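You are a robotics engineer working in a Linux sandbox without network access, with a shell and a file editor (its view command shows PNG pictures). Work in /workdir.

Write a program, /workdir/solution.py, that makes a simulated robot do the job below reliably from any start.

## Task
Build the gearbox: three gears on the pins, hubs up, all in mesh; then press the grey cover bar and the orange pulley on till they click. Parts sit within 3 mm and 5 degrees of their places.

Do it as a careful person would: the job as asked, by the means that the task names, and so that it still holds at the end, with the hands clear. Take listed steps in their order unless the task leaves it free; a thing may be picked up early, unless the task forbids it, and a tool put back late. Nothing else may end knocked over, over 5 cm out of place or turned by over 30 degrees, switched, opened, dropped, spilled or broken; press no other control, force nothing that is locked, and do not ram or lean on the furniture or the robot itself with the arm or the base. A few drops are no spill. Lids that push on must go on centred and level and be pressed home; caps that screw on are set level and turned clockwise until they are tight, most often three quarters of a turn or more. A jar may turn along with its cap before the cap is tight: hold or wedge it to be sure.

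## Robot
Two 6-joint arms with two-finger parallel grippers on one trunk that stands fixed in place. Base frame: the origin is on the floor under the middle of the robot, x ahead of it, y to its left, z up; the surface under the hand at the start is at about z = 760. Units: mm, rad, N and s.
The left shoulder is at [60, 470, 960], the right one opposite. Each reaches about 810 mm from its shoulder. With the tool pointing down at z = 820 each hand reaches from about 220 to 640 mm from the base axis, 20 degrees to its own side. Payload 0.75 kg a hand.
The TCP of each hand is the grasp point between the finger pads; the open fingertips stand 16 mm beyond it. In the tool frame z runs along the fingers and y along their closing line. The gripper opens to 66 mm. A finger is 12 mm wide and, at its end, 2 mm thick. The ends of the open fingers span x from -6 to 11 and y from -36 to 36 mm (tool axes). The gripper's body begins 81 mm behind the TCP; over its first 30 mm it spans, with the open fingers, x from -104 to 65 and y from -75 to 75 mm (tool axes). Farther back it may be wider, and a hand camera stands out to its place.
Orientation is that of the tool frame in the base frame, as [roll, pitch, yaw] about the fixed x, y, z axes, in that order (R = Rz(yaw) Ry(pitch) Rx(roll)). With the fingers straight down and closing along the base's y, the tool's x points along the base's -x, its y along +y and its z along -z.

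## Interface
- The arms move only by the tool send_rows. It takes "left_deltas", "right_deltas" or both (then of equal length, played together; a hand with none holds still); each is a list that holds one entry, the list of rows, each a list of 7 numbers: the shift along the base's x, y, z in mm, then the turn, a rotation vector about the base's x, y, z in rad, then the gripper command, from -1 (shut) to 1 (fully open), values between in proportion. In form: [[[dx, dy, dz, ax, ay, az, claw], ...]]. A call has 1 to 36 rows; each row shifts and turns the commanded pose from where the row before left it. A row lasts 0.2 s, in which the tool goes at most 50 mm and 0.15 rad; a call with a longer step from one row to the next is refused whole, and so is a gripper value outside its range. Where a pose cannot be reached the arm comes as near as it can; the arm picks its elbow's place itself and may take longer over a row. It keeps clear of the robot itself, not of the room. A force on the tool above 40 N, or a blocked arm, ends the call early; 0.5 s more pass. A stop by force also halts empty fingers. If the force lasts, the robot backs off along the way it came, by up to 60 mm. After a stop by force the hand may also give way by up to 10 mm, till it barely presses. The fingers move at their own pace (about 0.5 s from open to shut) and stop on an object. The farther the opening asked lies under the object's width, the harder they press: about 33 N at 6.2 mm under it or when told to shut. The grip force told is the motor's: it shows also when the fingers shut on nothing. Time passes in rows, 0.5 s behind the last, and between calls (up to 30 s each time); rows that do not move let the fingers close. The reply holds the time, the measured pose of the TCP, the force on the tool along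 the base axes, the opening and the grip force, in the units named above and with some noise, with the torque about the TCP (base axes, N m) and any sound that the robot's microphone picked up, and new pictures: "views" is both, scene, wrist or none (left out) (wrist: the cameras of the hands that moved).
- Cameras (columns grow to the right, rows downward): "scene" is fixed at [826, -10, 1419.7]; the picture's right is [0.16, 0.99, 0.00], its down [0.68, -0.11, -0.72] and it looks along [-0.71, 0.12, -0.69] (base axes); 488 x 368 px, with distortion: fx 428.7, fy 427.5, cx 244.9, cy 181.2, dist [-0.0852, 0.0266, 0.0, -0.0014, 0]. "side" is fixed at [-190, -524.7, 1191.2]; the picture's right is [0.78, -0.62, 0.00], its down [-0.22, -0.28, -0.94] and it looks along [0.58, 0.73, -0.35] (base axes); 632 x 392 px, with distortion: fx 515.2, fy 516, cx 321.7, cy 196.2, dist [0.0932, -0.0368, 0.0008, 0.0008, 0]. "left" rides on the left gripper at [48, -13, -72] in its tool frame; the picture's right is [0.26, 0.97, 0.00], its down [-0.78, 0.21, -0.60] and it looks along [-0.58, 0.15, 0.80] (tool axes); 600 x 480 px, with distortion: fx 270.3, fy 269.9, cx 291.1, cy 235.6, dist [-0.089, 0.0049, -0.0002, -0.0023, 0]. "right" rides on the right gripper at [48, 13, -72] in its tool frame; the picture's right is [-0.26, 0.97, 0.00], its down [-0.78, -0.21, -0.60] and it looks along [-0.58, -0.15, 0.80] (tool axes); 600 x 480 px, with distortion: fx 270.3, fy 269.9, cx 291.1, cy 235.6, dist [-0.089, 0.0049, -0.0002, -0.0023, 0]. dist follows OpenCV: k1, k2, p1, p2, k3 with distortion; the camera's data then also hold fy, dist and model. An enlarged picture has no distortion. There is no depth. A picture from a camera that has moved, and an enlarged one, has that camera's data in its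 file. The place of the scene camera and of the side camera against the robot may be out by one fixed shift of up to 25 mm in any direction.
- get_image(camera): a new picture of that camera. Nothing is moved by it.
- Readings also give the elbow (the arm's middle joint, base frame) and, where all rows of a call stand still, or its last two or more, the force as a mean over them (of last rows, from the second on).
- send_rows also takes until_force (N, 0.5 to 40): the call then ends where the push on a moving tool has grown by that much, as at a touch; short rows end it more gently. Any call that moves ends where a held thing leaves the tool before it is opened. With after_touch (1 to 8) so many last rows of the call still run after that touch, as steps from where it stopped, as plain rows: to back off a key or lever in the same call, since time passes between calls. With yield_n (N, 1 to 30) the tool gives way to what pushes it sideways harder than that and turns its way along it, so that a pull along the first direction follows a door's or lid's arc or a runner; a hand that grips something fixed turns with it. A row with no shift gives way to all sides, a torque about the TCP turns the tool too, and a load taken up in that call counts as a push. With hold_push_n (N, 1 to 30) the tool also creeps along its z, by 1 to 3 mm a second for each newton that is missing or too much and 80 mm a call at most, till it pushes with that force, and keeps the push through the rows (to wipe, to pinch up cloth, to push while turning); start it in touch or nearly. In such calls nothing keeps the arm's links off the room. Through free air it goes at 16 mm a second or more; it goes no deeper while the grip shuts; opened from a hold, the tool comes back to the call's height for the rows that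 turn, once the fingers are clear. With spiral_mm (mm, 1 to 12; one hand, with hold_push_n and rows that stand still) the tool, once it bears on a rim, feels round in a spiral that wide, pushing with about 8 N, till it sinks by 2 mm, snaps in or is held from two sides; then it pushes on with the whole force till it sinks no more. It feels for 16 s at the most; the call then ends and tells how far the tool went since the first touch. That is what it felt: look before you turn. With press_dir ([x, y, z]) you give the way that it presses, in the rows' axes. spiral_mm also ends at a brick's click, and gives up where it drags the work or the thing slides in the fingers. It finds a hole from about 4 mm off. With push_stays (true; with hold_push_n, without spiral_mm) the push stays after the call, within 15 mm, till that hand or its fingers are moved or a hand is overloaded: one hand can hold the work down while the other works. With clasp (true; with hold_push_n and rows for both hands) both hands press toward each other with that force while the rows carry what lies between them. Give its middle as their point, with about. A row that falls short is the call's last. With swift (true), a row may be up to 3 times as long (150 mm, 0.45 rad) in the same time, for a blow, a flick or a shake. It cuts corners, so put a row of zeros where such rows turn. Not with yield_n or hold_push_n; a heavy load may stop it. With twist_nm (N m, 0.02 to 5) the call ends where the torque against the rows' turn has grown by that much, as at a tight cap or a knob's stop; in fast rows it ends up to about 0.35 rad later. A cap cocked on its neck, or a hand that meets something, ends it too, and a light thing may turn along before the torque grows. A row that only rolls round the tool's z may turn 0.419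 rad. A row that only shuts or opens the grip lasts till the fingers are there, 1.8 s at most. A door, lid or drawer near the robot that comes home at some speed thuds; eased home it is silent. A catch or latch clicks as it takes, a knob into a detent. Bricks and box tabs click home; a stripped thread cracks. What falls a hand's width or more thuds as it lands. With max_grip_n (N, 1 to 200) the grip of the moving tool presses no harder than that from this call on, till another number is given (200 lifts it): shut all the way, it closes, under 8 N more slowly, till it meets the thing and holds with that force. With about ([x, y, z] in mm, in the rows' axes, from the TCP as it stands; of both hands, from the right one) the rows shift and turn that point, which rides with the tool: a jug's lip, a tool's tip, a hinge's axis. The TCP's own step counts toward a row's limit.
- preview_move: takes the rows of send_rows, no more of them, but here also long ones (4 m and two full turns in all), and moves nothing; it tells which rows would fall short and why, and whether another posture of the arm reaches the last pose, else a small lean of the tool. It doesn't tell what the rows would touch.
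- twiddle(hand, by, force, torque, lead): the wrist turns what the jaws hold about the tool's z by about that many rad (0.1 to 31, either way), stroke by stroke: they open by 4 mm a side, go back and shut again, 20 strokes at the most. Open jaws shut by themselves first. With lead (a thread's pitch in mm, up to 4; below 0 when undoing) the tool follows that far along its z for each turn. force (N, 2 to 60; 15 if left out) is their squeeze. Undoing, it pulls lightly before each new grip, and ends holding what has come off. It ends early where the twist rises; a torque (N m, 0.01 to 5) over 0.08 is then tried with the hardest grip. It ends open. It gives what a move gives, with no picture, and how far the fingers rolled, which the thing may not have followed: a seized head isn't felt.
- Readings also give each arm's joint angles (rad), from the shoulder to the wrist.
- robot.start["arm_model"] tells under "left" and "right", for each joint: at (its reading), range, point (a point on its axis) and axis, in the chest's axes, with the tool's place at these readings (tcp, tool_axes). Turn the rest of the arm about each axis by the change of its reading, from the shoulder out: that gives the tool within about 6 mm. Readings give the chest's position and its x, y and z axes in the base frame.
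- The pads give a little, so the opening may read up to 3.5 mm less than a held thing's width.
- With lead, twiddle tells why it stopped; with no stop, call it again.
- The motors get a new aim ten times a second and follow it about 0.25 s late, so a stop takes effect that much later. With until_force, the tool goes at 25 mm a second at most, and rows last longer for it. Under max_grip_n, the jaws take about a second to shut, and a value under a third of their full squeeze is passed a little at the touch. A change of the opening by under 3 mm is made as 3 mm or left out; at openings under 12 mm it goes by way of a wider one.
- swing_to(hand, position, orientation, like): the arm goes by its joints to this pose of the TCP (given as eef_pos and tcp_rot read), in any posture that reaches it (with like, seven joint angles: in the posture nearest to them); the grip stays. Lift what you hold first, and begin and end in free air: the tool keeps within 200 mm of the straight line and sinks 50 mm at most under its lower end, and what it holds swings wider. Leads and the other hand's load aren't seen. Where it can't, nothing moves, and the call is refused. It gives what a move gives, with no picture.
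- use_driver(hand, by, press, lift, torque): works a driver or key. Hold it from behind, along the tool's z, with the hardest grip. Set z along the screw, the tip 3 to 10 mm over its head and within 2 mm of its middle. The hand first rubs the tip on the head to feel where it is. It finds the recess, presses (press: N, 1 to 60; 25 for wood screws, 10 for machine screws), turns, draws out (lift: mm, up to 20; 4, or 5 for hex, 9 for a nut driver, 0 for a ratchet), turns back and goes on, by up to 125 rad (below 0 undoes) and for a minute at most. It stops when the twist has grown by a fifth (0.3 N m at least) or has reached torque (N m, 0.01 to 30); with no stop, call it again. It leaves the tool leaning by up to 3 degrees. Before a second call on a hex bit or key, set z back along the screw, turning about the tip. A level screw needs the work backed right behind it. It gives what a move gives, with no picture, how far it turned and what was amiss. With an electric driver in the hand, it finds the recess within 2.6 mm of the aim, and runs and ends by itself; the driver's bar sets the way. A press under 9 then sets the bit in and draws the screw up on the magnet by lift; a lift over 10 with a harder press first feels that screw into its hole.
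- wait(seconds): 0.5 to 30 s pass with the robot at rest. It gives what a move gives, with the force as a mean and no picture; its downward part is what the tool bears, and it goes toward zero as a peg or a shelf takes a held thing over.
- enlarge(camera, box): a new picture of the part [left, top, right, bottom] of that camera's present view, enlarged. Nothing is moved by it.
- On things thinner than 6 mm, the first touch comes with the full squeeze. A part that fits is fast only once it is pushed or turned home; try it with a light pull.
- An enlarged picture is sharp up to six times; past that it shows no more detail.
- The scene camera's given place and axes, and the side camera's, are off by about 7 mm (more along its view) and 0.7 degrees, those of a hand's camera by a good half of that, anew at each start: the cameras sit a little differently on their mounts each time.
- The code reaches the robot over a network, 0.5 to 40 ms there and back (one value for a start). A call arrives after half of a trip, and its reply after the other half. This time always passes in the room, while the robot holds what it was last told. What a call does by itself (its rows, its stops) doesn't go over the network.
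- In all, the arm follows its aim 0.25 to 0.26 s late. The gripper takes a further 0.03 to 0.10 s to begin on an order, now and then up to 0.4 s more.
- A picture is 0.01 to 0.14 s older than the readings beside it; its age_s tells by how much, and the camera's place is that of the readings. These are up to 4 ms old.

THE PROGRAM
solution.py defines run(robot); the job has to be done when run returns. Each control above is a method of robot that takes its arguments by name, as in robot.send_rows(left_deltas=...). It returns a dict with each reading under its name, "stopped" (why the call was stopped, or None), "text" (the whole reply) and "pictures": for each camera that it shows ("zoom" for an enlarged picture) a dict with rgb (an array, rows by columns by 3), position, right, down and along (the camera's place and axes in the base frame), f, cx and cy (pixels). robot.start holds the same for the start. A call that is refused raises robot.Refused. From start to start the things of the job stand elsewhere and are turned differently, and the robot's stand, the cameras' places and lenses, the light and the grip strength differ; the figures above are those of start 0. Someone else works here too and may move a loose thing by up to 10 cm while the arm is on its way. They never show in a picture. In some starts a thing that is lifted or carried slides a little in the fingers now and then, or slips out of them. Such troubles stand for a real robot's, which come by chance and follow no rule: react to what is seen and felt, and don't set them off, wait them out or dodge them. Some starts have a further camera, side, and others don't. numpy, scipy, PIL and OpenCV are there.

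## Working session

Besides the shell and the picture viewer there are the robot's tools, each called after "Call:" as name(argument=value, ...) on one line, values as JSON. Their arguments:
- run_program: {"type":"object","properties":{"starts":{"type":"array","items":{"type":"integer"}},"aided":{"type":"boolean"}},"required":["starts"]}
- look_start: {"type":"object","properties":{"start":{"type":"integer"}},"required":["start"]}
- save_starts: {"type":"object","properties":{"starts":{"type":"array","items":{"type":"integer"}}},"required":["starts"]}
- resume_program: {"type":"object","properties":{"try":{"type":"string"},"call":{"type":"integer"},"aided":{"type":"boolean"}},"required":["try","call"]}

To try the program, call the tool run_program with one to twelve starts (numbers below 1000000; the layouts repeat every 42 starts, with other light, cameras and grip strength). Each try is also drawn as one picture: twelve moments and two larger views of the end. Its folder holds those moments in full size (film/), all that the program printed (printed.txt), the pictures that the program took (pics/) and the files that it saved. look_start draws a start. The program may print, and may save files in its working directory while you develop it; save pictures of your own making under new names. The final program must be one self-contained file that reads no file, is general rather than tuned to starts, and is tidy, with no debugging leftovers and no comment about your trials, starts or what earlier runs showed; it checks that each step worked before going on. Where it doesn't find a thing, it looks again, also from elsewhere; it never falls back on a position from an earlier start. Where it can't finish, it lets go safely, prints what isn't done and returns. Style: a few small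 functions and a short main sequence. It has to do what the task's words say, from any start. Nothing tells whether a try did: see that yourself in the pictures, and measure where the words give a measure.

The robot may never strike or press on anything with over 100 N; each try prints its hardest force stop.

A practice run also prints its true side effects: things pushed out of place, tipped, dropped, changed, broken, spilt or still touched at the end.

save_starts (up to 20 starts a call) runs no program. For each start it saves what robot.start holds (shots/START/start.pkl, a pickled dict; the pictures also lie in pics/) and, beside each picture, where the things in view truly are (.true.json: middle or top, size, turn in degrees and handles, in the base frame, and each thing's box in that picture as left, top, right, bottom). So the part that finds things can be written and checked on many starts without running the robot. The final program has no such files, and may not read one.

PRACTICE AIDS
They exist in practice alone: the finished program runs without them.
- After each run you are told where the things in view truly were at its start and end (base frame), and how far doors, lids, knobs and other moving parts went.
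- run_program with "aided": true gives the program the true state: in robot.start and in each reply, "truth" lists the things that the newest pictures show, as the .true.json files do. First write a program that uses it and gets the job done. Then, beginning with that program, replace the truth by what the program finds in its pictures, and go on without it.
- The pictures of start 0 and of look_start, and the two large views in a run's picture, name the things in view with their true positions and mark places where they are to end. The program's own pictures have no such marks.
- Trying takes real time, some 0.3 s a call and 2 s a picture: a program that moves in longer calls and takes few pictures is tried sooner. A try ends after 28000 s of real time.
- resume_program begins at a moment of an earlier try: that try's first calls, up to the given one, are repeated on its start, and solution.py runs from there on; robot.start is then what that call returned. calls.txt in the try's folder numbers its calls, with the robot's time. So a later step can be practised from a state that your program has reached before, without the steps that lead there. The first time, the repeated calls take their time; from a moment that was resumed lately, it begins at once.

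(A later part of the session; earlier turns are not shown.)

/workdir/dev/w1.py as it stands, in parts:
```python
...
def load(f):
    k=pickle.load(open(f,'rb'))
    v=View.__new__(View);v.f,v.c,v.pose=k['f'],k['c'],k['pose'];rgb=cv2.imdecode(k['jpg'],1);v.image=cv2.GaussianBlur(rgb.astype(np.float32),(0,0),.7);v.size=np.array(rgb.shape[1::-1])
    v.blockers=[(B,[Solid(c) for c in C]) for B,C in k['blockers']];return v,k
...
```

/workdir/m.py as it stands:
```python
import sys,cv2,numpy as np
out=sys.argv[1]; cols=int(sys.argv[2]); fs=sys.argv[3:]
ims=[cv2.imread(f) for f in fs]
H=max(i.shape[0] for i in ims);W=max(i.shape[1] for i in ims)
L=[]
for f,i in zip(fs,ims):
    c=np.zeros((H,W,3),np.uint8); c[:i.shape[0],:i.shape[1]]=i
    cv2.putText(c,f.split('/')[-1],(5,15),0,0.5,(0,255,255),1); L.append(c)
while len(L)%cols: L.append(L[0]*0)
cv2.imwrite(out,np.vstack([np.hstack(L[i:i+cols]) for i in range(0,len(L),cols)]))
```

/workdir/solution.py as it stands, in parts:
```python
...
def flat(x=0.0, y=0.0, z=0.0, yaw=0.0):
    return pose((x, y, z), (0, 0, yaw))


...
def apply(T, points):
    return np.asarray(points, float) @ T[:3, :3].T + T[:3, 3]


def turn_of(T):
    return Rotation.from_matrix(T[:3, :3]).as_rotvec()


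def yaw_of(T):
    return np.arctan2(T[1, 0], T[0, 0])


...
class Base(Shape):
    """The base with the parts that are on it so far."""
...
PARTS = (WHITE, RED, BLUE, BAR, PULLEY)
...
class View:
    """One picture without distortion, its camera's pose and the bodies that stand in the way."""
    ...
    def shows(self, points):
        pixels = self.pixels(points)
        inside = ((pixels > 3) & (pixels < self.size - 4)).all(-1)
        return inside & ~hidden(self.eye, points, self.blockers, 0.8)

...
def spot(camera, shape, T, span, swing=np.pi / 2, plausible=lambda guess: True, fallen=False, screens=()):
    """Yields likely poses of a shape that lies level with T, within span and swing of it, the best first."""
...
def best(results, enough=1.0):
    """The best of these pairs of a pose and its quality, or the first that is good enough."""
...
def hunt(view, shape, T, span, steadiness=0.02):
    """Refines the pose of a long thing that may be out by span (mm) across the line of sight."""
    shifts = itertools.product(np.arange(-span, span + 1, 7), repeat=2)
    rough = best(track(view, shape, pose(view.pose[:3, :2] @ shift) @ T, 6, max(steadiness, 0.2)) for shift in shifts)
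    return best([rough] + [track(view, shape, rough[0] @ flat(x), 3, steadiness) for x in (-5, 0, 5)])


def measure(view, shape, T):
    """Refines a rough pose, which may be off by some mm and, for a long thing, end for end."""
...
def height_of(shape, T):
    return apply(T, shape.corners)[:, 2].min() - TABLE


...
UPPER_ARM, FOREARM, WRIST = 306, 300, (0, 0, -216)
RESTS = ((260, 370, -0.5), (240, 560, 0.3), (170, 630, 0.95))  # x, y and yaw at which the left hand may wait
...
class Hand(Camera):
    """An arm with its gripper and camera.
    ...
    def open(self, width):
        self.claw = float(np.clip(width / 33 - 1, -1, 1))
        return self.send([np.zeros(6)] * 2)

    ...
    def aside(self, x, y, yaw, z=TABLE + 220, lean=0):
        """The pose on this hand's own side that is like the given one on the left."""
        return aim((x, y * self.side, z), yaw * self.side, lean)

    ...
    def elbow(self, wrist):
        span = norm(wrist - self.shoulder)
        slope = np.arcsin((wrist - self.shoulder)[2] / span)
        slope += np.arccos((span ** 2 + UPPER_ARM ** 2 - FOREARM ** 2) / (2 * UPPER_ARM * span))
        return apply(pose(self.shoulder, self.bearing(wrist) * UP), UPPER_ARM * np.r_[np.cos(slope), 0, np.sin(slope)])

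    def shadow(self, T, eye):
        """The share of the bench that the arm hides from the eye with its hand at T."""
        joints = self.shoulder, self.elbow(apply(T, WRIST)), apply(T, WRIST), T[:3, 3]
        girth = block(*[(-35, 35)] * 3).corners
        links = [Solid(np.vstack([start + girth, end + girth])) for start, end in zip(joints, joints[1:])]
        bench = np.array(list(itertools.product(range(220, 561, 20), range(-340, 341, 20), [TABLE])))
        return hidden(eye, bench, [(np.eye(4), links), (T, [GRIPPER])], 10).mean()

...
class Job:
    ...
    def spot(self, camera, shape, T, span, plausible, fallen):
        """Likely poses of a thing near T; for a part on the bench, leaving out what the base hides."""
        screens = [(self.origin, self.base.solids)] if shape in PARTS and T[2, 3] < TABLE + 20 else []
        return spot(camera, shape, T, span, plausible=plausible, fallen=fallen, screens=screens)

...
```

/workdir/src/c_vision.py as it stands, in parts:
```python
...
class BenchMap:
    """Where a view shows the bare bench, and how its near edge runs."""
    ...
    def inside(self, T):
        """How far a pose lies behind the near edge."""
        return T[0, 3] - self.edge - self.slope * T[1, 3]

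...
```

View /workdir/runs/073_start5016/film.png

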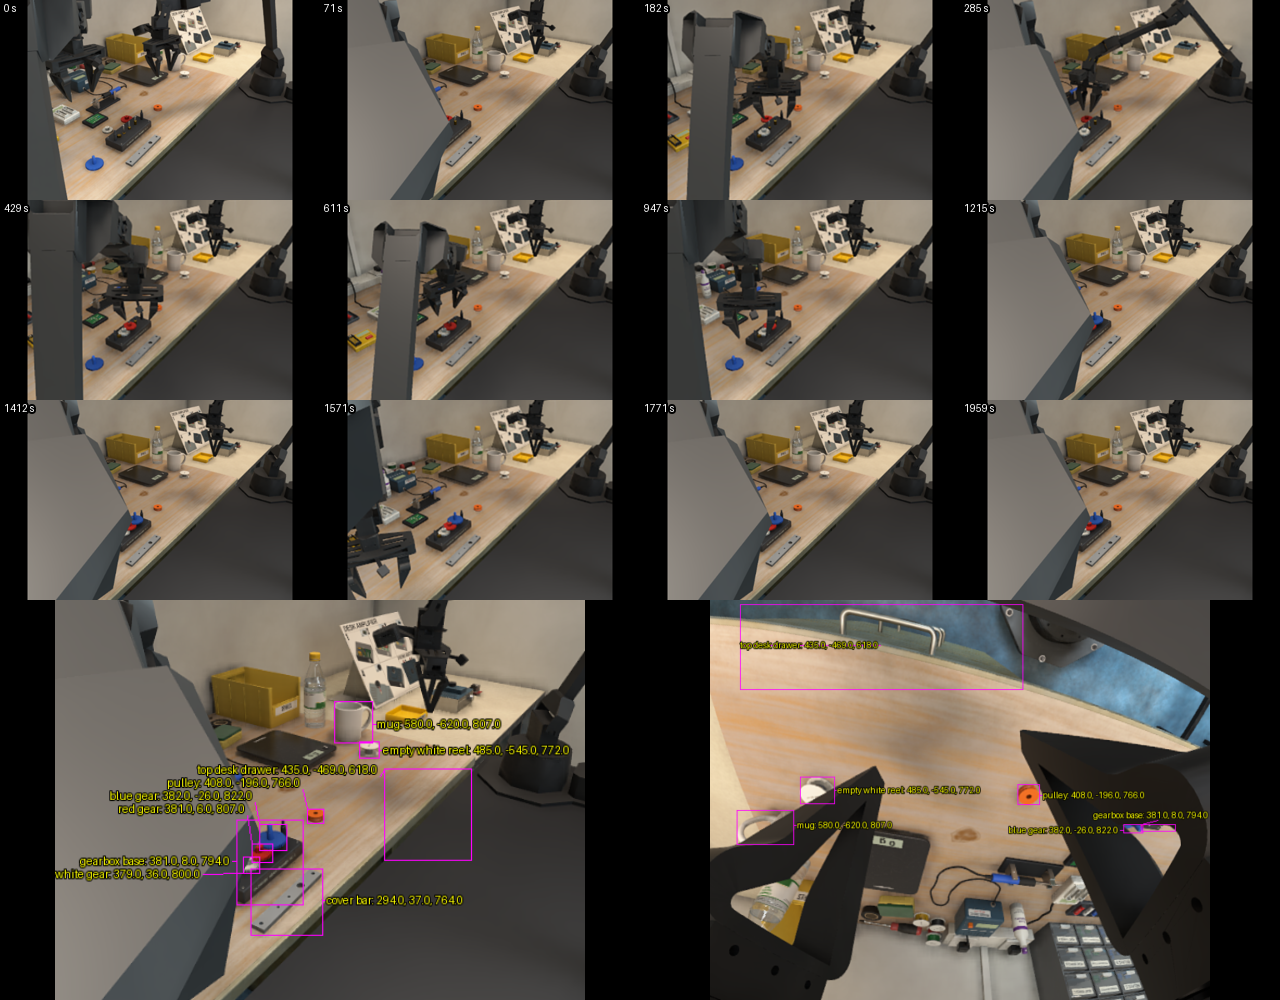

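```bash
cd /workdir && ls runs/073_start5016/pics | grep png | tr '\n' ' ' | cut -c1-4000; echo; sed -n 170,240p runs/073_start5016/calls.txt | tr '\n' ';'; cat x_dbg.py src/x_dbg.py 2>/dev/null | head -80; cat dev/sub.py
```

```text
000_left.png 000_right.png 000_scene.png 000_side.png 003_left.png 007_right.png 008_scene.png 009_scene.png 010_zoom.png 011_zoom.png 012_zoom.png 014_zoom.png 015_zoom.png 020_zoom.png 023_zoom.png 024_scene.png 025_zoom.png 026_zoom.png 027_zoom.png 029_zoom.png 030_zoom.png 032_scene.png 033_zoom.png 034_scene.png 035_zoom.png 036_zoom.png 037_zoom.png 039_zoom.png 040_zoom.png 045_left.png 046_zoom.png 047_scene.png 048_zoom.png 049_zoom.png 050_scene.png 051_zoom.png 052_zoom.png 053_zoom.png 054_zoom.png 055_zoom.png 056_scene.png 057_zoom.png 058_scene.png 059_zoom.png 060_scene.png 061_zoom.png 065_zoom.png 066_left.png 067_zoom.png 071_zoom.png 073_zoom.png 076_zoom.png 079_zoom.png 082_zoom.png 084_zoom.png 085_zoom.png 088_zoom.png 089_zoom.png 091_zoom.png 092_zoom.png 095_zoom.png 096_zoom.png 098_zoom.png 099_zoom.png 102_zoom.png 103_zoom.png 109_zoom.png 110_zoom.png 112_scene.png 113_zoom.png 114_scene.png 115_zoom.png 116_zoom.png 117_zoom.png 118_zoom.png 120_zoom.png 124_zoom.png 126_zoom.png 127_scene.png 128_zoom.png 129_zoom.png 130_zoom.png 131_zoom.png 132_zoom.png 134_scene.png 135_zoom.png 136_scene.png 137_zoom.png 138_zoom.png 139_zoom.png 140_zoom.png 141_zoom.png 143_scene.png 144_zoom.png 145_zoom.png 146_zoom.png 147_scene.png 148_zoom.png 149_zoom.png 150_zoom.png 151_zoom.png 152_zoom.png 153_zoom.png 154_zoom.png 157_zoom.png 158_right.png 159_zoom.png 163_zoom.png 165_zoom.png 167_zoom.png 170_zoom.png 172_zoom.png 175_zoom.png 177_zoom.png 180_zoom.png 181_zoom.png 183_zoom.png 184_zoom.png 186_zoom.png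 187_zoom.png 190_zoom.png 191_zoom.png 193_zoom.png 194_zoom.png 196_zoom.png 197_zoom.png 203_zoom.png 204_zoom.png 207_scene.png 208_zoom.png 209_scene.png 210_zoom.png 211_zoom.png 212_zoom.png 213_zoom.png 214_zoom.png 215_zoom.png 216_zoom.png 219_zoom.png 220_zoom.png 221_scene.png 222_zoom.png 223_zoom.png 224_zoom.png 225_zoom.png 226_zoom.png 227_scene.png 228_zoom.png 229_zoom.png 230_zoom.png 231_zoom.png 233_zoom.png 238_zoom.png 240_left.png 241_zoom.png 242_zoom.png 243_zoom.png 244_zoom.png 246_zoom.png 249_zoom.png 251_left.png 252_zoom.png 254_zoom.png 255_zoom.png 256_zoom.png 258_zoom.png 261_zoom.png 263_left.png 264_zoom.png 265_zoom.png 267_zoom.png 268_zoom.png 269_zoom.png 273_zoom.png 275_left.png 276_zoom.png 277_zoom.png 278_zoom.png 279_zoom.png 281_zoom.png 284_zoom.png 286_left.png 287_zoom.png 288_zoom.png 290_zoom.png 291_zoom.png 292_zoom.png 296_zoom.png 298_left.png 299_zoom.png 300_zoom.png 301_zoom.png 302_zoom.png 303_zoom.png 307_zoom.png 309_left.png 310_zoom.png 311_zoom.png 312_zoom.png 313_zoom.png 315_zoom.png 318_zoom.png 320_left.png 321_zoom.png 322_zoom.png 323_zoom.png 325_zoom.png 326_zoom.png 330_right.png 331_zoom.png 332_zoom.png 334_zoom.png 335_zoom.png 336_zoom.png 339_right.png 340_zoom.png 341_zoom.png 343_zoom.png 344_zoom.png 345_zoom.png 349_left.png 350_zoom.png 354_zoom.png 357_zoom.png 359_zoom.png 361_zoom.png 364_zoom.png 366_zoom.png 368_zoom.png 369_zoom.png 371_zoom.png 372_zoom.png 375_zoom.png 376_zoom.png 378_zoom.png 379_zoom.png 382_zoom.png 383_zoom.png 385_zoom.png 386_zoom.png 392_zoom.png 393_zoom.png 395_scene.png 396_zoom.png 397_scene.png 398_zoom.png 399_zoom.png 400_zoom.png 401_zoom.png 402_zoom.png 405_left.png 406_zoom.png 409_left.png 410_zoom.png 411_zoom.png 412_zoom.png 413_zoom.png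 414_zoom.png 418_right.png 421_right.png 422_zoom.png 423_zoom.png 424_zoom.png 426_zoom.png 427_zoom.png 431_left.png 432_zoom.png 433_zoom.png 434_zoom.png 435_zoom.png 436_zoom.png 439_left.png 440_zoom.png 441_zoom.png 442_zoom.png 443_zoom.png 444_zoom.png 449_right.png 452_right.png 453_zoom.png 454_zoom.png 455_zoom.png 459_left.png 460_zoom.png 461_zoom.png 462_zoom.png 463_zoom.png 464_zoom.png 467_left.png 468_zoom.png 469_zoom.png 470_zoom.png 471_zoom.png 472_zoom.png 474_scene.png 475_zoom.png 476_scene.png 477_zoom.png 478_zoom.png 479_zoom.png 480_zoom.png 481_zoom.png 484_left.png 485_zoom.png 486_zoom.png 

170 346.9 s enlarge;171 347.4 s enlarge;172 348.6 s send_rows;173 350.3 s send_rows;174 355.0 s send_rows;175 355.9 s send_rows;176 359.7 s send_rows;177 359.7 s enlarge;178 361.1 s enlarge;179 364.6 s send_rows;180 364.6 s get_image;181 364.6 s enlarge;182 365.9 s get_image;183 366.9 s enlarge;184 367.4 s enlarge;185 367.8 s enlarge;186 368.3 s enlarge;187 368.8 s enlarge;188 369.2 s enlarge;189 369.9 s enlarge;190 371.1 s send_rows;191 376.0 s send_rows;192 376.0 s enlarge;193 377.3 s enlarge;194 377.9 s get_image;195 378.8 s enlarge;196 379.3 s enlarge;197 379.7 s enlarge;198 380.1 s enlarge;199 380.5 s enlarge;200 381.0 s get_image;201 382.4 s enlarge;202 389.4 s enlarge;203 396.9 s enlarge;204 404.9 s enlarge;205 412.1 s enlarge;206 424.2 s send_rows;207 425.1 s send_rows;208 428.9 s send_rows;209 428.9 s enlarge;210 432.8 s send_rows;211 432.8 s get_image;212 432.9 s enlarge;213 440.7 s enlarge;214 448.7 s enlarge;215 457.7 s enlarge;216 465.8 s enlarge;217 475.4 s send_rows;218 477.9 s send_rows;219 477.9 s enlarge;220 481.7 s send_rows;221 481.7 s get_image;222 481.9 s enlarge;223 491.5 s enlarge;224 500.0 s enlarge;225 507.9 s enlarge;226 515.8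 s enlarge;227 525.2 s send_rows;228 527.7 s send_rows;229 527.8 s enlarge;230 532.7 s send_rows;231 532.7 s get_image;232 532.8 s enlarge;233 540.8 s enlarge;234 549.6 s enlarge;235 558.4 s enlarge;236 567.0 s enlarge;237 577.1 s send_rows;238 580.8 s send_rows;239 580.8 s enlarge;240 585.8 s send_rows;import pickle
np.set_printoptions(suppress=True,linewidth=200,precision=2)
BASE=Base();NAMES={'gearbox base':BASE,'white gear':WHITE,'red gear':RED,'blue gear':BLUE,'cover bar':BAR,'pulley':PULLEY}
def truths(o): return {NAMES[t['name']]:flat(*t['centre'][:2],t['foot_top_z'][0],np.radians(t['yaw'])) for t in o.get('truth',[]) if t['name'] in NAMES}
_n=[0]
def snap(view,items,text='',sc=1.3):
    im=cv2.resize(view.image[:,:,::-1].clip(0,255).astype(np.uint8),None,fx=sc,fy=sc,interpolation=cv2.INTER_CUBIC)
    def P(p):return tuple(int(x) for x in ((np.clip(p,-3000,3000)+.5)*sc-.5)*16)
    for T,sol in view.blockers:
        for s in sol:cv2.polylines(im,[cv2.convexHull(np.array([P(p) for p in view.pixels(apply(T,s.corners))]))],True,(255,255,0),1,cv2.LINE_AA,4)
    for sh,T in items:
        eye=apply(inv(T),view.eye);E=sh.edges(eye);E=E[view.shows(apply(T,E[:,:3]))]
        if len(E)==0:continue
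        pl,w=match(view,T,E,.3);W=apply(T,E[:,:3]);ok=(np.abs((pl*(W-view.eye)).sum(1))<.12+.7*view.grain(T[:3,3]))&(w>.3)
        for p,o in zip(view.pixels(W),ok):cv2.circle(im,P(p),14,(0,255,0) if o else (255,0,255),-1,cv2.LINE_AA,4)
    cv2.putText(im,text,(4,36),0,.55,(0,255,255),1)
    cv2.imwrite(f'd{_n[0]:03d}.jpg',im);_n[0]+=1
def show(T): return f'{T[:3,3]} {np.degrees(turn_of(T))}'
def tail(o):
    L=[l for l in o['text'].split('\n') if not l.startswith(('left','right','chest','t:','stops so far')) and l.strip()]
    return ' / '.join(L).replace('; the commanded pose is now the measured one','').replace('(the readings are from after the stop)','')[:260]

STOP=False
_q=[];_G={}
def log(kind,*a):
    if kind=='watch':
        hand,job,rel=a;B=job.origin;r=flat(yaw=yaw_of(B)-hand.bearing(B[:3,3]))[:3,:3]@rel[:3,3]
        a=('rel',r.round(1),np.degrees(rel[:2,2]).round(1),f'yaw {np.degrees(yaw_of(rel)):.1f} F',hand.force)
        t,b=_G.get(hand.load.name),_G.get('gearbox base')
        if t and b:
            e=np.array(t['centre'])-UP*t['size'][2]/2-apply(flat(*b['centre'][:2],760,np.radians(b['yaw']))@hand.load.seat,(0,0,0))
            a+=('true',(flat(yaw=-hand.bearing(B[:3,3]))[:3,:3]@e).round(1),t['tilt'])
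    with open('log.txt','a') as f:print(f'c{_G["calls"]} #{_n[0]-1}',kind,*a,'q',' '.join(f'{q:.2f}' for q in _q[-8:]),file=f)
    if kind in('trouble:','heard'):print(f'c{_G["calls"]} #{_n[0]-1}',*a)
    _q.clear()
def keep(view,shape,T0,T,q,kind):
    pickle.dump(dict(jpg=cv2.imencode('.jpg',view.raw,[1,97])[1],f=view.f,c=view.c,pose=view.pose,blockers=[(B,[s.corners for s in S]) for B,S in view.blockers],name=shape.name,parts=len(getattr(shape,'parts',())),T0=T0,T=T,q=q,kind=kind),open(f'k{_n[0]:03d}.pkl','wb'))
    snap(view,[(shape,T)],f'{kind} {shape.name} {q:.2f}',1);_q.append(q)
_init=View.__init__
def _vinit(s,p):
    _init(s,p);s.raw=np.ascontiguousarray(p['rgb'])
    if 'dist' in p:s.raw=cv2.undistort(s.raw,np.array([[s.f[0],0,s.c[0]],[0,s.f[1],s.c[1]],[0,0,1]]),np.array(p['dist'],float))
View.__init__=_vinit
_measure,_follow=measure,follow
def measure(view,shape,T):
    r=_measure(view,shape,T)
    if not _G.get('in') and r[1]>.4:keep(view,shape,T,*r,'measure')
    return r
def follow(view,shape,T,*a):
    _G['in']=1
    try:r=_follow(view,shape,T,*a);keep(view,shape,T,r,fit(view,shape.edges,r,[.3],[100]*3)[1],'follow');return r
    except Trouble:keep(view,shape,T,T,0,'lost');raise
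    finally:_G['in']=0
def debug_start(robot,job):
    _G['calls']=0
    class P:
        start=robot.start;Refused=robot.Refused
        def __getattr__(s,k):
            def f(**kw):
                _G['calls']+=1;o=getattr(robot,k)(**kw)
                for t in o.get('truth',[]):_G[t['name']]=t
                if k=='send_rows' and tail(o):log('heard' if 'heard' in o or 'limit' in o['text'] else 'said',tail(o))
                return o
            return f
    for c in [job.scene]+job.hands:c.robot=P()

RESUME=PRE=None;ASTRAY=True;FLIP=False
_run=run;_Job=Job
def run(robot):
    global Job,RESUME
    if 'arm_model' not in robot.start or RESUME is not None:
        st=dict(PRE(robot) if PRE else robot.start);st['pictures']={c:robot.get_image(camera=c)['pictures'][c] for c in('scene','left','right')}
        st['arm_model']={h:{'point':[0,[60,y,0]]} for h,y in(('left',470),('right',-470))};st['chest position']=[0,0,960]
        class R:
            start=st;Refused=robot.Refused
            def __getattr__(s,k):return getattr(robot,k)
        if RESUME=='auto':
            L={t['name']:t for c in('left','right','scene') for t in robot.get_image(camera=c)['truth']};L={NAMES[k]:t for k,t in L.items() if k in NAMES}
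            B=flat(*L[BASE]['centre'][:2],760,np.radians(L[BASE]['yaw']));n=0
            while n<5 and PARTS[n] in L and norm(apply(B@PARTS[n].seat,(0,0,PARTS[n].height/2))-L[PARTS[n]]['centre'])<3 and L[PARTS[n]]['tilt']<5:n+=1
def sub(p,*pairs):
    s=open(p).read()
    for a,b in pairs:
        assert s.count(a)==1,(p,a,s.count(a))
        s=s.replace(a,b)
    open(p,'w').write(s)
def block(p,start,end,new):
    s=open(p).read();assert s.count(start)==1,(start,s.count(start));i=s.index(start);j=s.index(end,i+1)
    open(p,'w').write(s[:i]+new+s[j:])
```

```bash
cd /workdir && R=runs/073_start5016/pics; python3 m.py v/a.png 4 $R/000_scene.png $R/008_scene.png $R/405_left.png $R/406_zoom.png $R/409_left.png $R/410_zoom.png $R/418_right.png $R/421_right.png; cat $R/000_scene.json; ls shots | wc -l; ls shots | head -100 | tr '\n' ' '; ls dev
```

```text
{"position": [-93.0, 532.0, 1295.5], "right": [-0.8229, -0.5682, 0.0], "down": [-0.2747, 0.3978, -0.8754], "along": [0.4974, -0.7203, -0.4834], "f": 456.4, "cx": 244.9, "cy": 181.2, "fy": 455.2, "dist": [-0.0852, 0.0266, 0.0, -0.0014, 0], "model": "radial", "age_s": 0.119}100
0 1 10 11 12 13 14 15 16 17 18 19 2 20 2000 2001 2002 2003 2004 2005 2006 2007 2008 2009 2010 2011 2012 2013 2014 2015 2016 2017 2018 2019 2020 2021 2022 2023 2024 2025 2026 2027 2028 2029 2030 2031 2032 2033 2034 2035 2036 2037 2038 2039 2040 2041 2042 2043 2044 2045 2046 2047 2048 2049 2050 2051 2052 2053 2054 2055 2056 2057 2058 2059 21 22 23 24 25 26 27 28 29 3 30 31 32 33 34 35 36 37 38 39 4 5 6 7 8 9 an1.py
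an2.py
an3.py
an4.py
an5.py
ba0.py
c1.py
cal_base.py
cal_fing.py
cal_gear.py
cal_rest.py
clut.py
col.py
ctx.sh
dbg.py
exp_common.py
exp_head.py
gaps.py
kin.py
landings.py
mk4212.py
p1.py
p2.py
plan.py
plan2.py
pr.py
qb.py
reach.py
reg.py
reg2.py
reg3.py
reg4.py
s1.py
s2.py
s3.py
s4.py
slide.py
sol_024.py
sub.py
t1.py
t2.py
t3.py
t4.py
t5.py
t6.py
t7.py
t8.py
t9.py
unwrap.py
vis0.py
w1.py
w2.py
z1.py
z2.py
z3.py
z4.py
z5.py
zview.py
```

View /workdir/v/a.png

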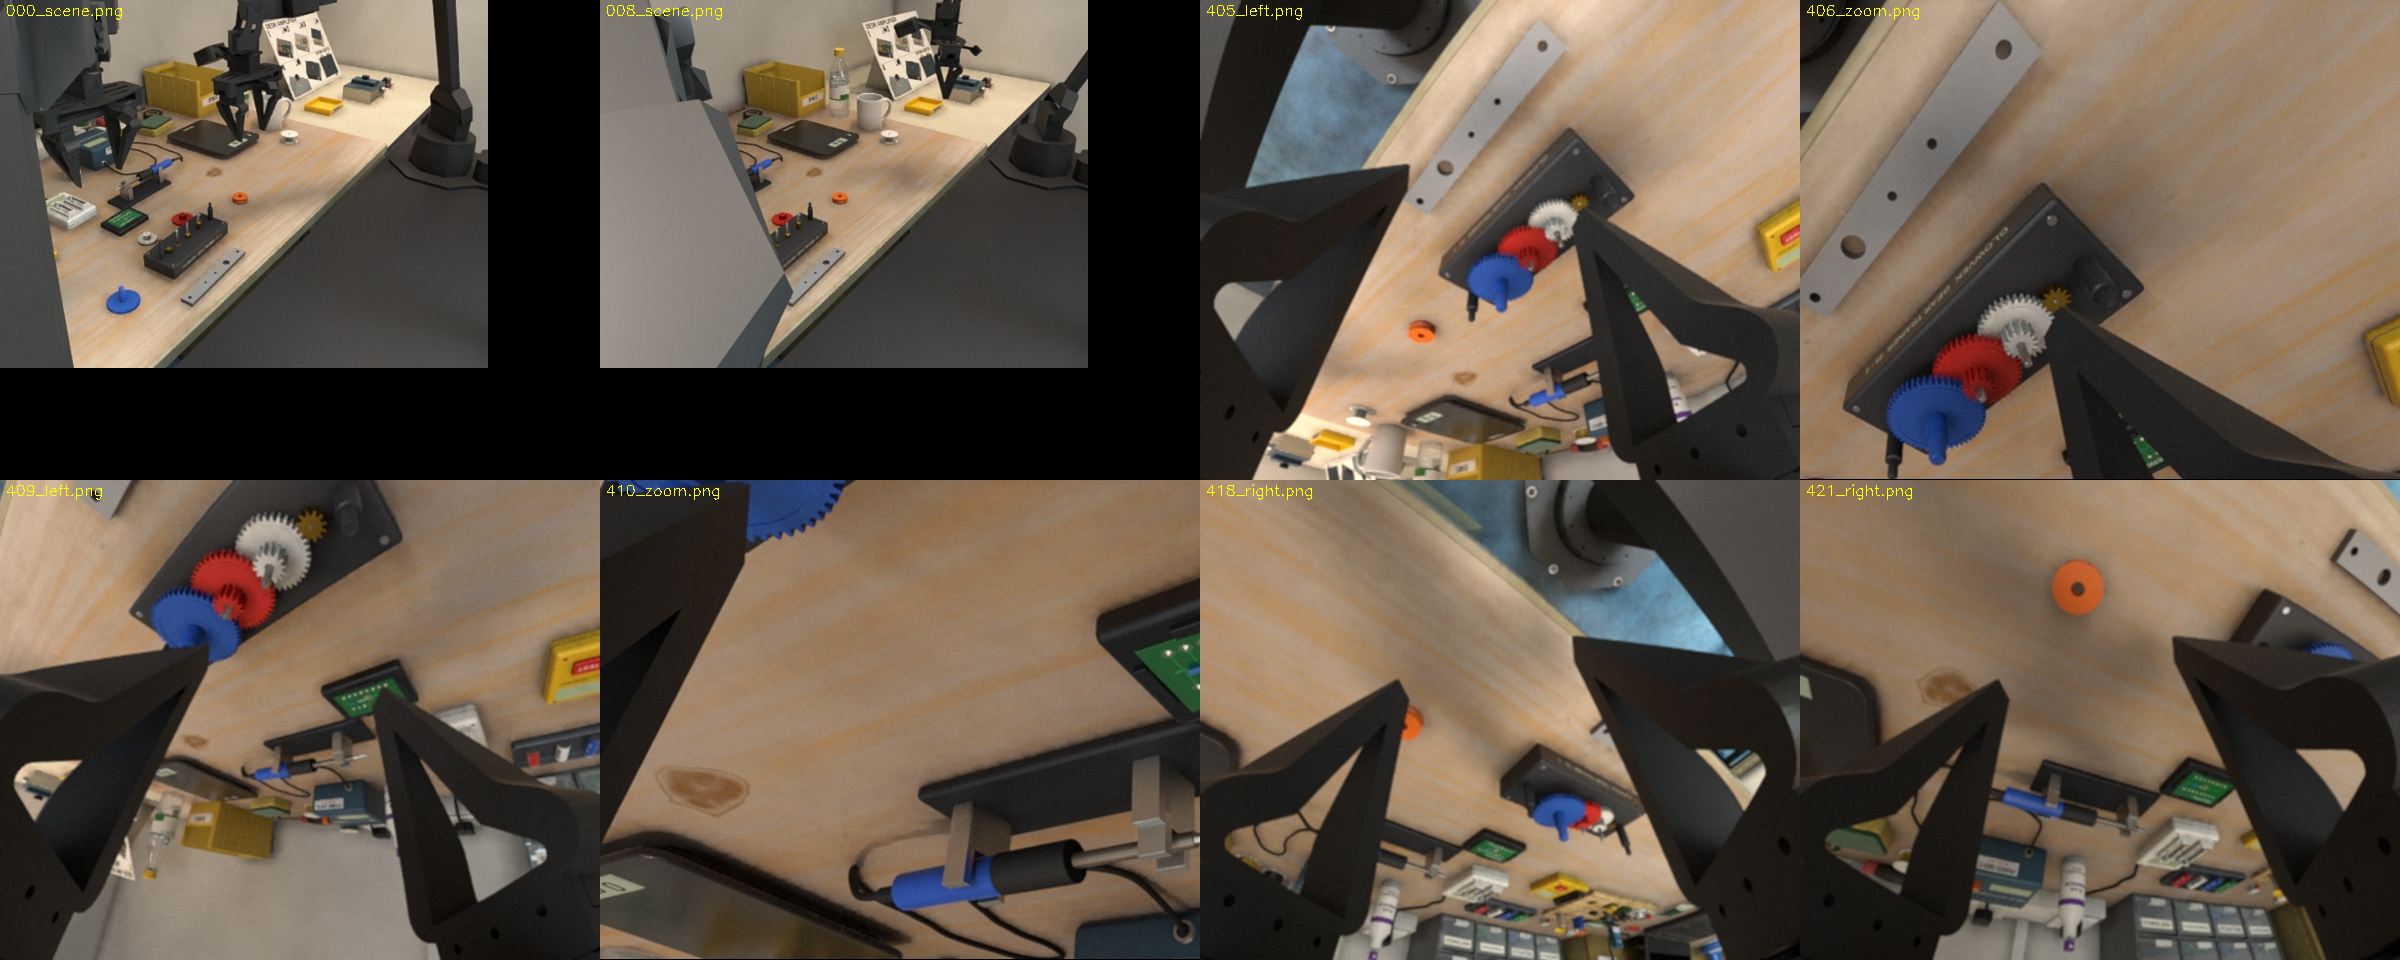

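Call:
save_starts(starts=[5016])

```text
shots/5016: start.pkl, pics/000_scene.true.json, pics/000_right.true.json, pics/000_left.true.json, pics/000_side.true.json
```

```bash
cd /workdir && cat > dev/r1.py <<'E'
import sys,glob,json,pickle;sys.path.insert(0,'/workdir')
from solution import *
np.set_printoptions(suppress=True,precision=2,linewidth=200)
P={}
for f in glob.glob('runs/*/pics/000_scene.json')+glob.glob('shots/*/pics/000_scene.json'):
    s=int(f.split('/')[1].split('start')[-1].split('_')[0]) if f.split('/')[1][-1].isdigit() else -1
    P[s]=np.array(json.load(open(f))['position'])
class R: start=pickle.load(open('shots/5016/start.pkl','rb'))
H=[Hand(R,n,P[5016]) for n in('left','right')]
print(len(P))
for s,e in sorted(P.items(),key=lambda t:t[1][0]):
    if e[0]<350:print(s,s%42,e,[np.array([h.shadow(h.aside(*r),e) for r in RESTS]) for h in H])
for r in RESTS:print(H[0].elbow(apply(H[0].aside(*r),WRIST)))
E
python3 dev/r1.py; python3 - <<'E'
import pickle
s=pickle.load(open('/workdir/shots/5016/start.pkl','rb'))
print(s['arm_model']['left']); print(s['left_elbow'], s['left_eef_pos'], s['pictures'].keys())
E
```

```text
161
2058 0 [-198.   441.  1468.7] [array([0.1 , 0.19, 0.39]), array([0., 0., 0.])]
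5003 5 [-197.4  417.3 1367.5] [array([0.07, 0.12, 0.27]), array([0., 0., 0.])]
32 32 [-178.8  427.5 1398.5] [array([0.09, 0.21, 0.39]), array([0., 0., 0.])]
6 6 [-153.   525.3 1333. ] [array([0.23, 0.91, 0.87]), array([0., 0., 0.])]
2012 38 [-128.1  437.4 1509.7] [array([0.14, 0.1 , 0.3 ]), array([0., 0., 0.])]
5005 7 [-118.5  347.6 1489.8] [array([0.08, 0.  , 0.02]), array([0., 0., 0.])]
2051 35 [-108.6  317.3 1461.6] [array([0.06, 0.  , 0.  ]), array([0., 0., 0.])]
4215 15 [ -99.1 -359.1 1510.1] [array([0., 0., 0.]), array([0.1 , 0.  , 0.05])]
36 36 [ -95.6  329.9 1522.5] [array([0.08, 0.  , 0.  ]), array([0., 0., 0.])]
5016 18 [ -93.   532.  1295.5] [array([0.8, 1. , 1. ]), array([0., 0., 0.])]
2032 16 [ -82.3  415.9 1417.3] [array([0.13, 0.15, 0.46]), array([0., 0., 0.])]
6003 39 [ -70.4  447.8 1394.5] [array([0.16, 0.44, 0.83]), array([0., 0., 0.])]
6006 0 [ -64.3 -344.5 1520.9] [array([0., 0., 0.]), array([0.11, 0.  , 0.01])]
2034 18 [ -64.   394.4 1466.8] [array([0.14, 0.  , 0.15]), array([0., 0., 0.])]
3 3 [ -51.  -435.2 1354. ] [array([0., 0., 0.]), array([0.16, 0.66, 1.  ])]
2006 32 [ -46.7  333.7 1541.9] [array([0.11, 0.  , 0.  ]), array([0., 0., 0.])]
11 11 [ -28.8  411.8 1537.4] [array([0.17, 0.  , 0.02]), array([0., 0., 0.])]
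2056 40 [ -16.3  327.6 1535.8] [array([0.12, 0.  , 0.  ]), array([0., 0., 0.])]
19 19 [ -12.6  336.2 1552.4] [array([0.13, 0.  , 0.  ]), array([0., 0., 0.])]
5009 11 [   3.7  391.2 1553.2] [array([0.18, 0.  , 0.  ]), array([0., 0., 0.])]
6009 3 [   8.  -328.9 1504.5] [array([0., 0., 0.]), array([0.13, 0.  , 0.  ])]
5000 2 [ 228.6 -687.1 1320.9] [array([0., 0., 0.]), array([0.76, 1.  , 0.06])]
5006 8 [ 244.   653.8 1384.5] [array([0.84, 0.42, 0.  ]), array([0., 0., 0.])]
2053 37 [ 301.3  638.2 1308. ] [array([0.74, 0.53, 0.  ]), array([0., 0., 0.])]
3004 22 [ 304.   889.  1611.8] [array([0.56, 0.24, 0.  ]), array([0., 0., 0.])]
4206 6 [ 349.1 -655.3 1313.7] [array([0., 0., 0.]), array([0.6 , 0.34, 0.  ])]
[  -2.53  501.33 1257.88]
[ -23.7   428.08 1251.3 ]
[   2.8   386.57 1248.78]
{'at': [0.7395, 0.25621, 0.0, 1.40656, 0.00035, 1.50046, 0.73496], 'range': [[-3.05433, 3.05433], [-1.81514, 1.22173], [0.0, 0.0], [0.03491, 3.10669], [-3.05433, 3.05433], [-1.8326, 2.19911], [-3.05433, 3.05433]], 'point': [[60.0, 470.0, -48.1], [60.0, 470.0, 0.0], [60.0, 470.0, 0.0], [158.7, 379.9, 275.1], [305.9, 245.7, 256.7], [379.4, 178.6, 247.5], [377.7, 180.1, 142.8]], 'axis': [[0.0, 0.0, -1.0], [0.674, 0.7388, 0.0], [0.0, 0.0, 0.0], [0.674, 0.7388, 0.0], [-0.7356, 0.6711, 0.0919], [0.6739, 0.7388, -0.0003], [0.0163, -0.0144, 0.9998]], 'slides': [False, False, False, False, False, False, False], 'tcp': [376.3, 181.5, 47.8], 'tool_axes': [[-0.9999, 0.0037, 0.0155], [0.0039, 0.9999, 0.0144], [-0.0155, 0.0144, -0.9998]]}
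[159.0, 380.0, 1234.9] [376.3, 181.5, 1007.7] dict_keys(['scene', 'right', 'left', 'side'])
```

```bash
cd /workdir && cat > dev/r2.py <<'E'
import sys,glob,json,pickle;sys.path.insert(0,'/workdir')
from solution import *
np.set_printoptions(suppress=True,precision=2,linewidth=200)
def pic(p):
    d=json.load(open(p+'.json'));d['rgb']=cv2.imread(p+'.png')[:,:,::-1];return d
R='runs/073_start5016/pics/'
B=Base(PARTS[:3]);T=flat(381,8,760,np.radians(-87))
v=View(pic(R+'406_zoom'));w=View(pic(R+'405_left'))
class C:
    def view(s):return w
for G in spot(C(),B,flat(300,0,760),95):
    print(G[:3,3],np.degrees(yaw_of(G)),height_of(B,G))
    r=measure(v,B,G);print('   ',r[0][:3,3],np.degrees(turn_of(r[0])),r[1],height_of(B,r[0]))
r=measure(v,B,T);print('true start',r[0][:3,3],np.degrees(turn_of(r[0])),r[1],height_of(B,r[0]))
E
python3 dev/r2.py
```

```text
[384.  15. 760.] -81.97859086816847 0.0
    [378.38  11.81 755.06] [ -1.85   1.45 -86.42] 0.7475083056478405 -6.474978222409959
[378.  42. 760.] -81.97859086816847 0.0
    [389.64  27.85 735.82] [-1.33  0.61 98.18] 0.2225705329153605 -26.16520315657533
[384. -63. 760.] -90.0 0.0
    [371.27 -50.37 768.81] [ -2.07   0.98 -87.53] 0.38125 6.706316879737642
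[378. -12. 760.] -85.98929543408423 0.0
    [379.78   4.14 754.04] [  7.4    3.56 -81.18] 0.2627450980392157 -17.599489304726603
[375.  69. 760.] -73.95718173633693 0.0
    [384.68  67.45 734.47] [ -0.11  -0.72 103.92] 0.18543046357615894 -26.305025407125527
true start [378.34  11.81 755.07] [ -1.89   1.51 -86.42] 0.7508305647840532 -6.480970529447177
```

```bash
cd /workdir && cat >> dev/r2.py <<'E'
for n in ('000_scene','008_scene','032_scene','112_scene','207_scene','395_scene','474_scene'):
    b=BenchMap(View(pic(R+n)));print(n,b.slope,b.edge,b.inside(T))
E
python3 dev/r2.py | tail -7; grep -n "bench" src/f_task.py; cat runs/073_start5016/pics/406_zoom.json
```

```text
000_scene 0.008298898071625344 241.9232438016529 139.0103650137741
008_scene 0.013333333333333334 242.22 138.67333333333335
032_scene 0.014084507042253521 242.11267605633802 138.77464788732397
112_scene 0.013157894736842105 240.8486842105263 140.04605263157896
207_scene 0.014925373134328358 241.27611940298507 139.6044776119403
395_scene -0.46511627906976744 420.5232558139535 -35.802325581395344
474_scene -0.4654761904761905 409.2892857142857 -24.565476190476186
14:        self.astray = self.trace = self.bench = self.lookout = None
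60:        """Likely poses of a thing near T; for a part on the bench, leaving out what the base hides."""
68:            return self.bench.inside(T) > 18 and all(norm((T - other)[:2, 3]) > 22 for other in others)
74:        """Looks for a thing with the hands' cameras: at these poses from several sides, then all over the bench."""
82:                        self.origin = self.inspect(self.base, on_bench(self.origin), hand, lean, facing)
84:                guesses = self.spot(hand, shape, flat(*T[:3, 3]), 95, lambda G: self.bench.inside(G) > 0, fallen)
98:        places = (self.trace, raised(self.origin, 40), on_bench(self.origin))
109:        self.scene.shift, self.origin = (close - seen)[:3, 3], on_bench(close)
115:            self.bench = BenchMap(self.scene.view())
118:            self.origin = on_bench(self.search(self.base) if found is None else found)
124:        self.loose = {part: on_bench(T) for part, T in places.items() if T is not None}
132:        self.lookout = other, other.locate(self.base, on_bench(self.origin))
161:            self.origin = self.inspect(whole, on_bench(self.origin), hand, lean, facing)
172:        """Poses in which the part could lie on the bare bench between the arms, well spread."""
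178:                room = min(self.bench.room(points), 40)
262:            return min(gaps[0] + 25, gaps[1] + 12, gaps[2], self.bench.inside(pose(shift) @ T), 45) - norm(shift) / 12
338:        self.origin = self.inspect(self.base, on_bench(self.origin), hand, lean_of(hand.pose), facing)
{"position": [273.3, 91.9, 964.7], "right": [0.7262, 0.6862, -0.042], "down": [0.5788, -0.5773, 0.576], "along": [0.371, -0.4427, -0.8163], "f": 404.4, "cx": 121.7, "cy": 349.0, "age_s": 0.02}
```

```bash
cd /workdir && cat > dev/r3.py <<'E'
import sys,glob,json,pickle;sys.path.insert(0,'/workdir')
from solution import *
np.set_printoptions(suppress=True,precision=2,linewidth=200)
def pic(p):
    d=json.load(open(p+'.json'));d['rgb']=cv2.imread(p+'.png')[:,:,::-1];return d
R=sys.argv[1]+'/pics/';T=flat(float(sys.argv[2]),float(sys.argv[3]),760,np.radians(float(sys.argv[4])))
eye=np.array(json.load(open(R+'000_scene.json'))['position'])
for f in sorted(glob.glob(R+'*_zoom.json')):
    d=json.load(open(f))
    if norm(d['position']-eye)<1:
        v=View(pic(f[:-5]))
        if v.shows(apply(T,Base().corners)).mean()>0.95:
            r=best(hunt(v,Base(PARTS[:n]),T,14,1) for n in (0,3,4))
            if r[1]>.45:T=r[0];print(f[-13:],T[:3,3],round(np.degrees(yaw_of(T)),1),round(r[1],2))
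E
python3 dev/r3.py runs/073_start5012 464 8 75
```

```text
010_zoom.json [463.32  -8.88 776.  ] 75.2 0.75
019_zoom.json [463.06  -8.48 775.63] 75.2 0.76
021_zoom.json [463.8   -9.59 776.78] 75.3 0.75
086_zoom.json [463.9   -9.66 776.85] 75.3 0.75
103_zoom.json [463.89  -9.66 776.87] 75.3 0.74
159_zoom.json [463.85  -9.63 776.81] 75.4 0.76
207_zoom.json [464.18 -10.03 777.3 ] 75.4 0.79
235_zoom.json [464.19 -10.04 777.38] 75.4 0.81
```

View /workdir/runs/073_start5012/film.png

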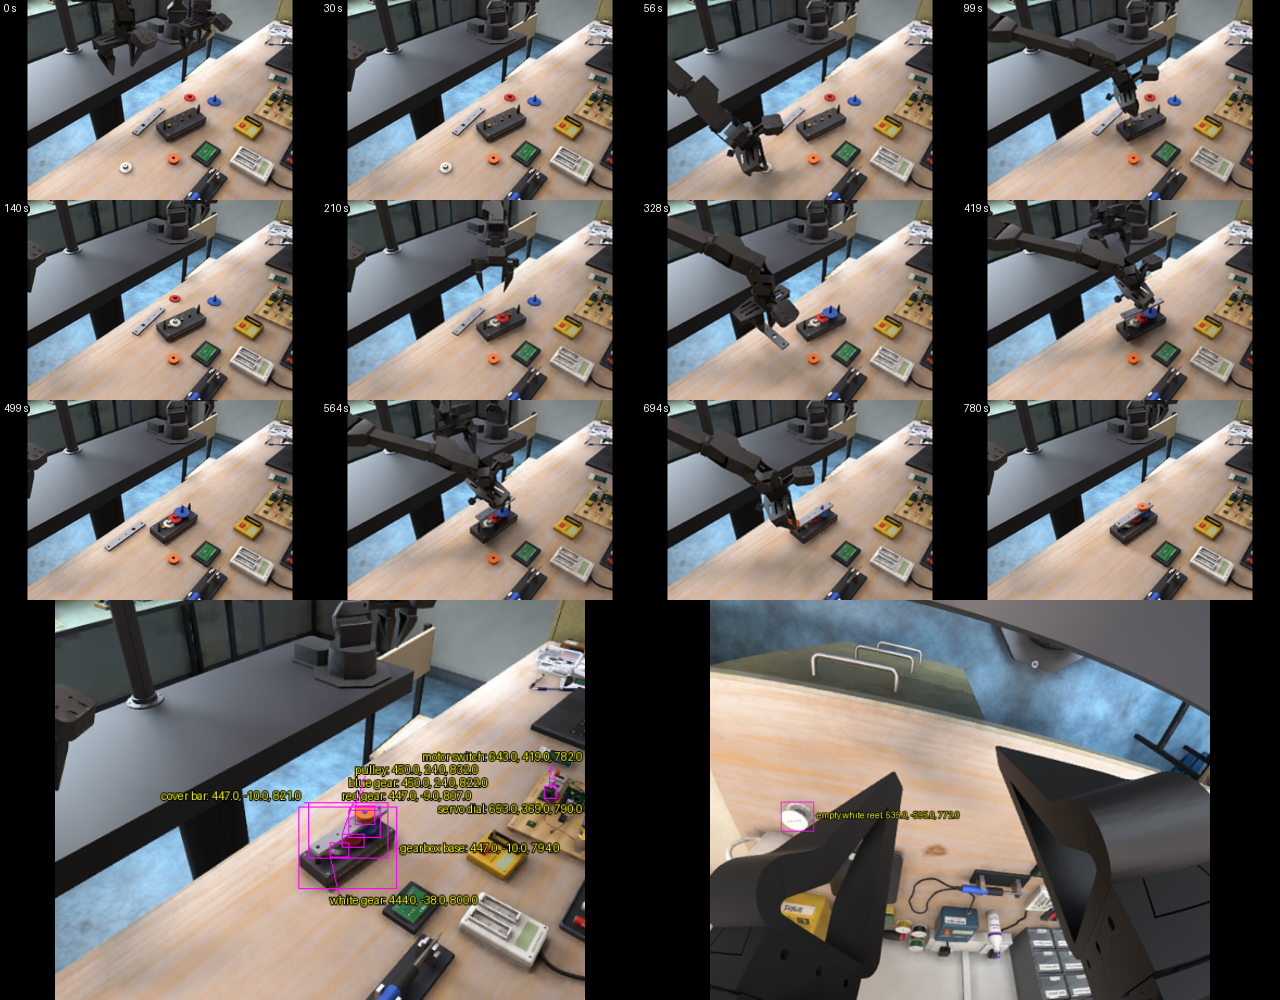

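```bash
cd /workdir && R=runs/073_start5012/pics; awk '$2>385 && $2<490' runs/073_start5012/calls.txt | sed 's/send_rows/S/;s/enlarge/E/;s/get_image/G/;s/ s / /' | tr '\n' ';'; echo; python3 - <<'E'
import glob,json
for f in sorted(glob.glob('/workdir/runs/073_start5012/pics/*.json')):
    n=int(f.split('/')[-1][:3])
    if 235<n<320:print(f.split('/')[-1][:-5],[round(x) for x in json.load(open(f))['position']],end='; ')
E
```

```text
223 386.9 S;224 386.9 E;225 393.1 S;226 394.0 S;227 397.8 S;228 397.8 E;229 402.2 G;230 402.3 E;231 406.3 E;232 406.4 E;233 413.1 S;234 413.1 E;235 413.1 E;236 418.9 S;237 418.9 E;238 419.0 E;239 424.6 S;240 424.6 E;241 424.6 E;242 427.7 S;243 433.6 S;244 433.7 E;245 433.7 E;246 435.3 S;247 441.0 S;248 441.0 E;249 441.1 E;250 442.7 S;251 448.4 S;252 448.4 E;253 448.4 E;254 451.6 S;255 457.3 S;256 457.4 E;257 457.4 E;258 459.0 S;259 464.7 S;260 464.7 E;261 464.7 E;262 468.0 S;263 477.5 S;264 483.3 S;265 487.6 S;266 488.7 S;267 489.6 S;
236_scene [784, -467, 1332]; 237_zoom [784, -467, 1332]; 238_zoom [784, -467, 1332]; 241_zoom [250, -185, 934]; 244_zoom [336, -181, 841]; 247_zoom [338, -179, 826]; 249_zoom [339, -180, 820]; 252_zoom [337, -182, 833]; 255_zoom [323, -67, 933]; 260_zoom [225, 66, 993]; 261_left [225, 65, 993]; 262_zoom [225, 65, 993]; 263_zoom [432, -61, 910]; 264_zoom [225, 64, 994]; 266_zoom [432, -59, 910]; 267_zoom [225, 64, 994]; 270_zoom [431, -60, 904]; 271_zoom [225, 64, 994]; 273_zoom [432, -56, 895]; 274_zoom [224, 63, 994]; 277_zoom [423, -70, 893]; 278_zoom [224, 63, 994]; 282_zoom [425, -64, 896]; 283_zoom [224, 63, 994]; 286_zoom [427, -62, 896]; 287_zoom [224, 63, 993]; 290_zoom [424, -67, 896]; 291_zoom [224, 62, 993]; 295_zoom [427, -65, 905]; 296_zoom [224, 62, 993]; 307_scene [784, -467, 1332]; 308_zoom [784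, -467, 1332]; 309_scene [784, -467, 1332]; 310_zoom [784, -467, 1332]; 311_zoom [784, -467, 1332]; 314_zoom [349, -325, 938]; 317_zoom [340, -228, 841]; 319_zoom [341, -229, 824]; 
```

```bash
cd /workdir && R=runs/073_start5012/pics; python3 m.py v/a.png 4 $R/267_zoom.png $R/271_zoom.png $R/274_zoom.png $R/278_zoom.png $R/283_zoom.png $R/287_zoom.png $R/291_zoom.png $R/296_zoom.png; python3 -c "
import cv2;i=cv2.imread('v/a.png');cv2.imwrite('v/a.png',cv2.resize(i,None,fx=.75,fy=.75,interpolation=cv2.INTER_AREA))"
```

```text
(no output)
```

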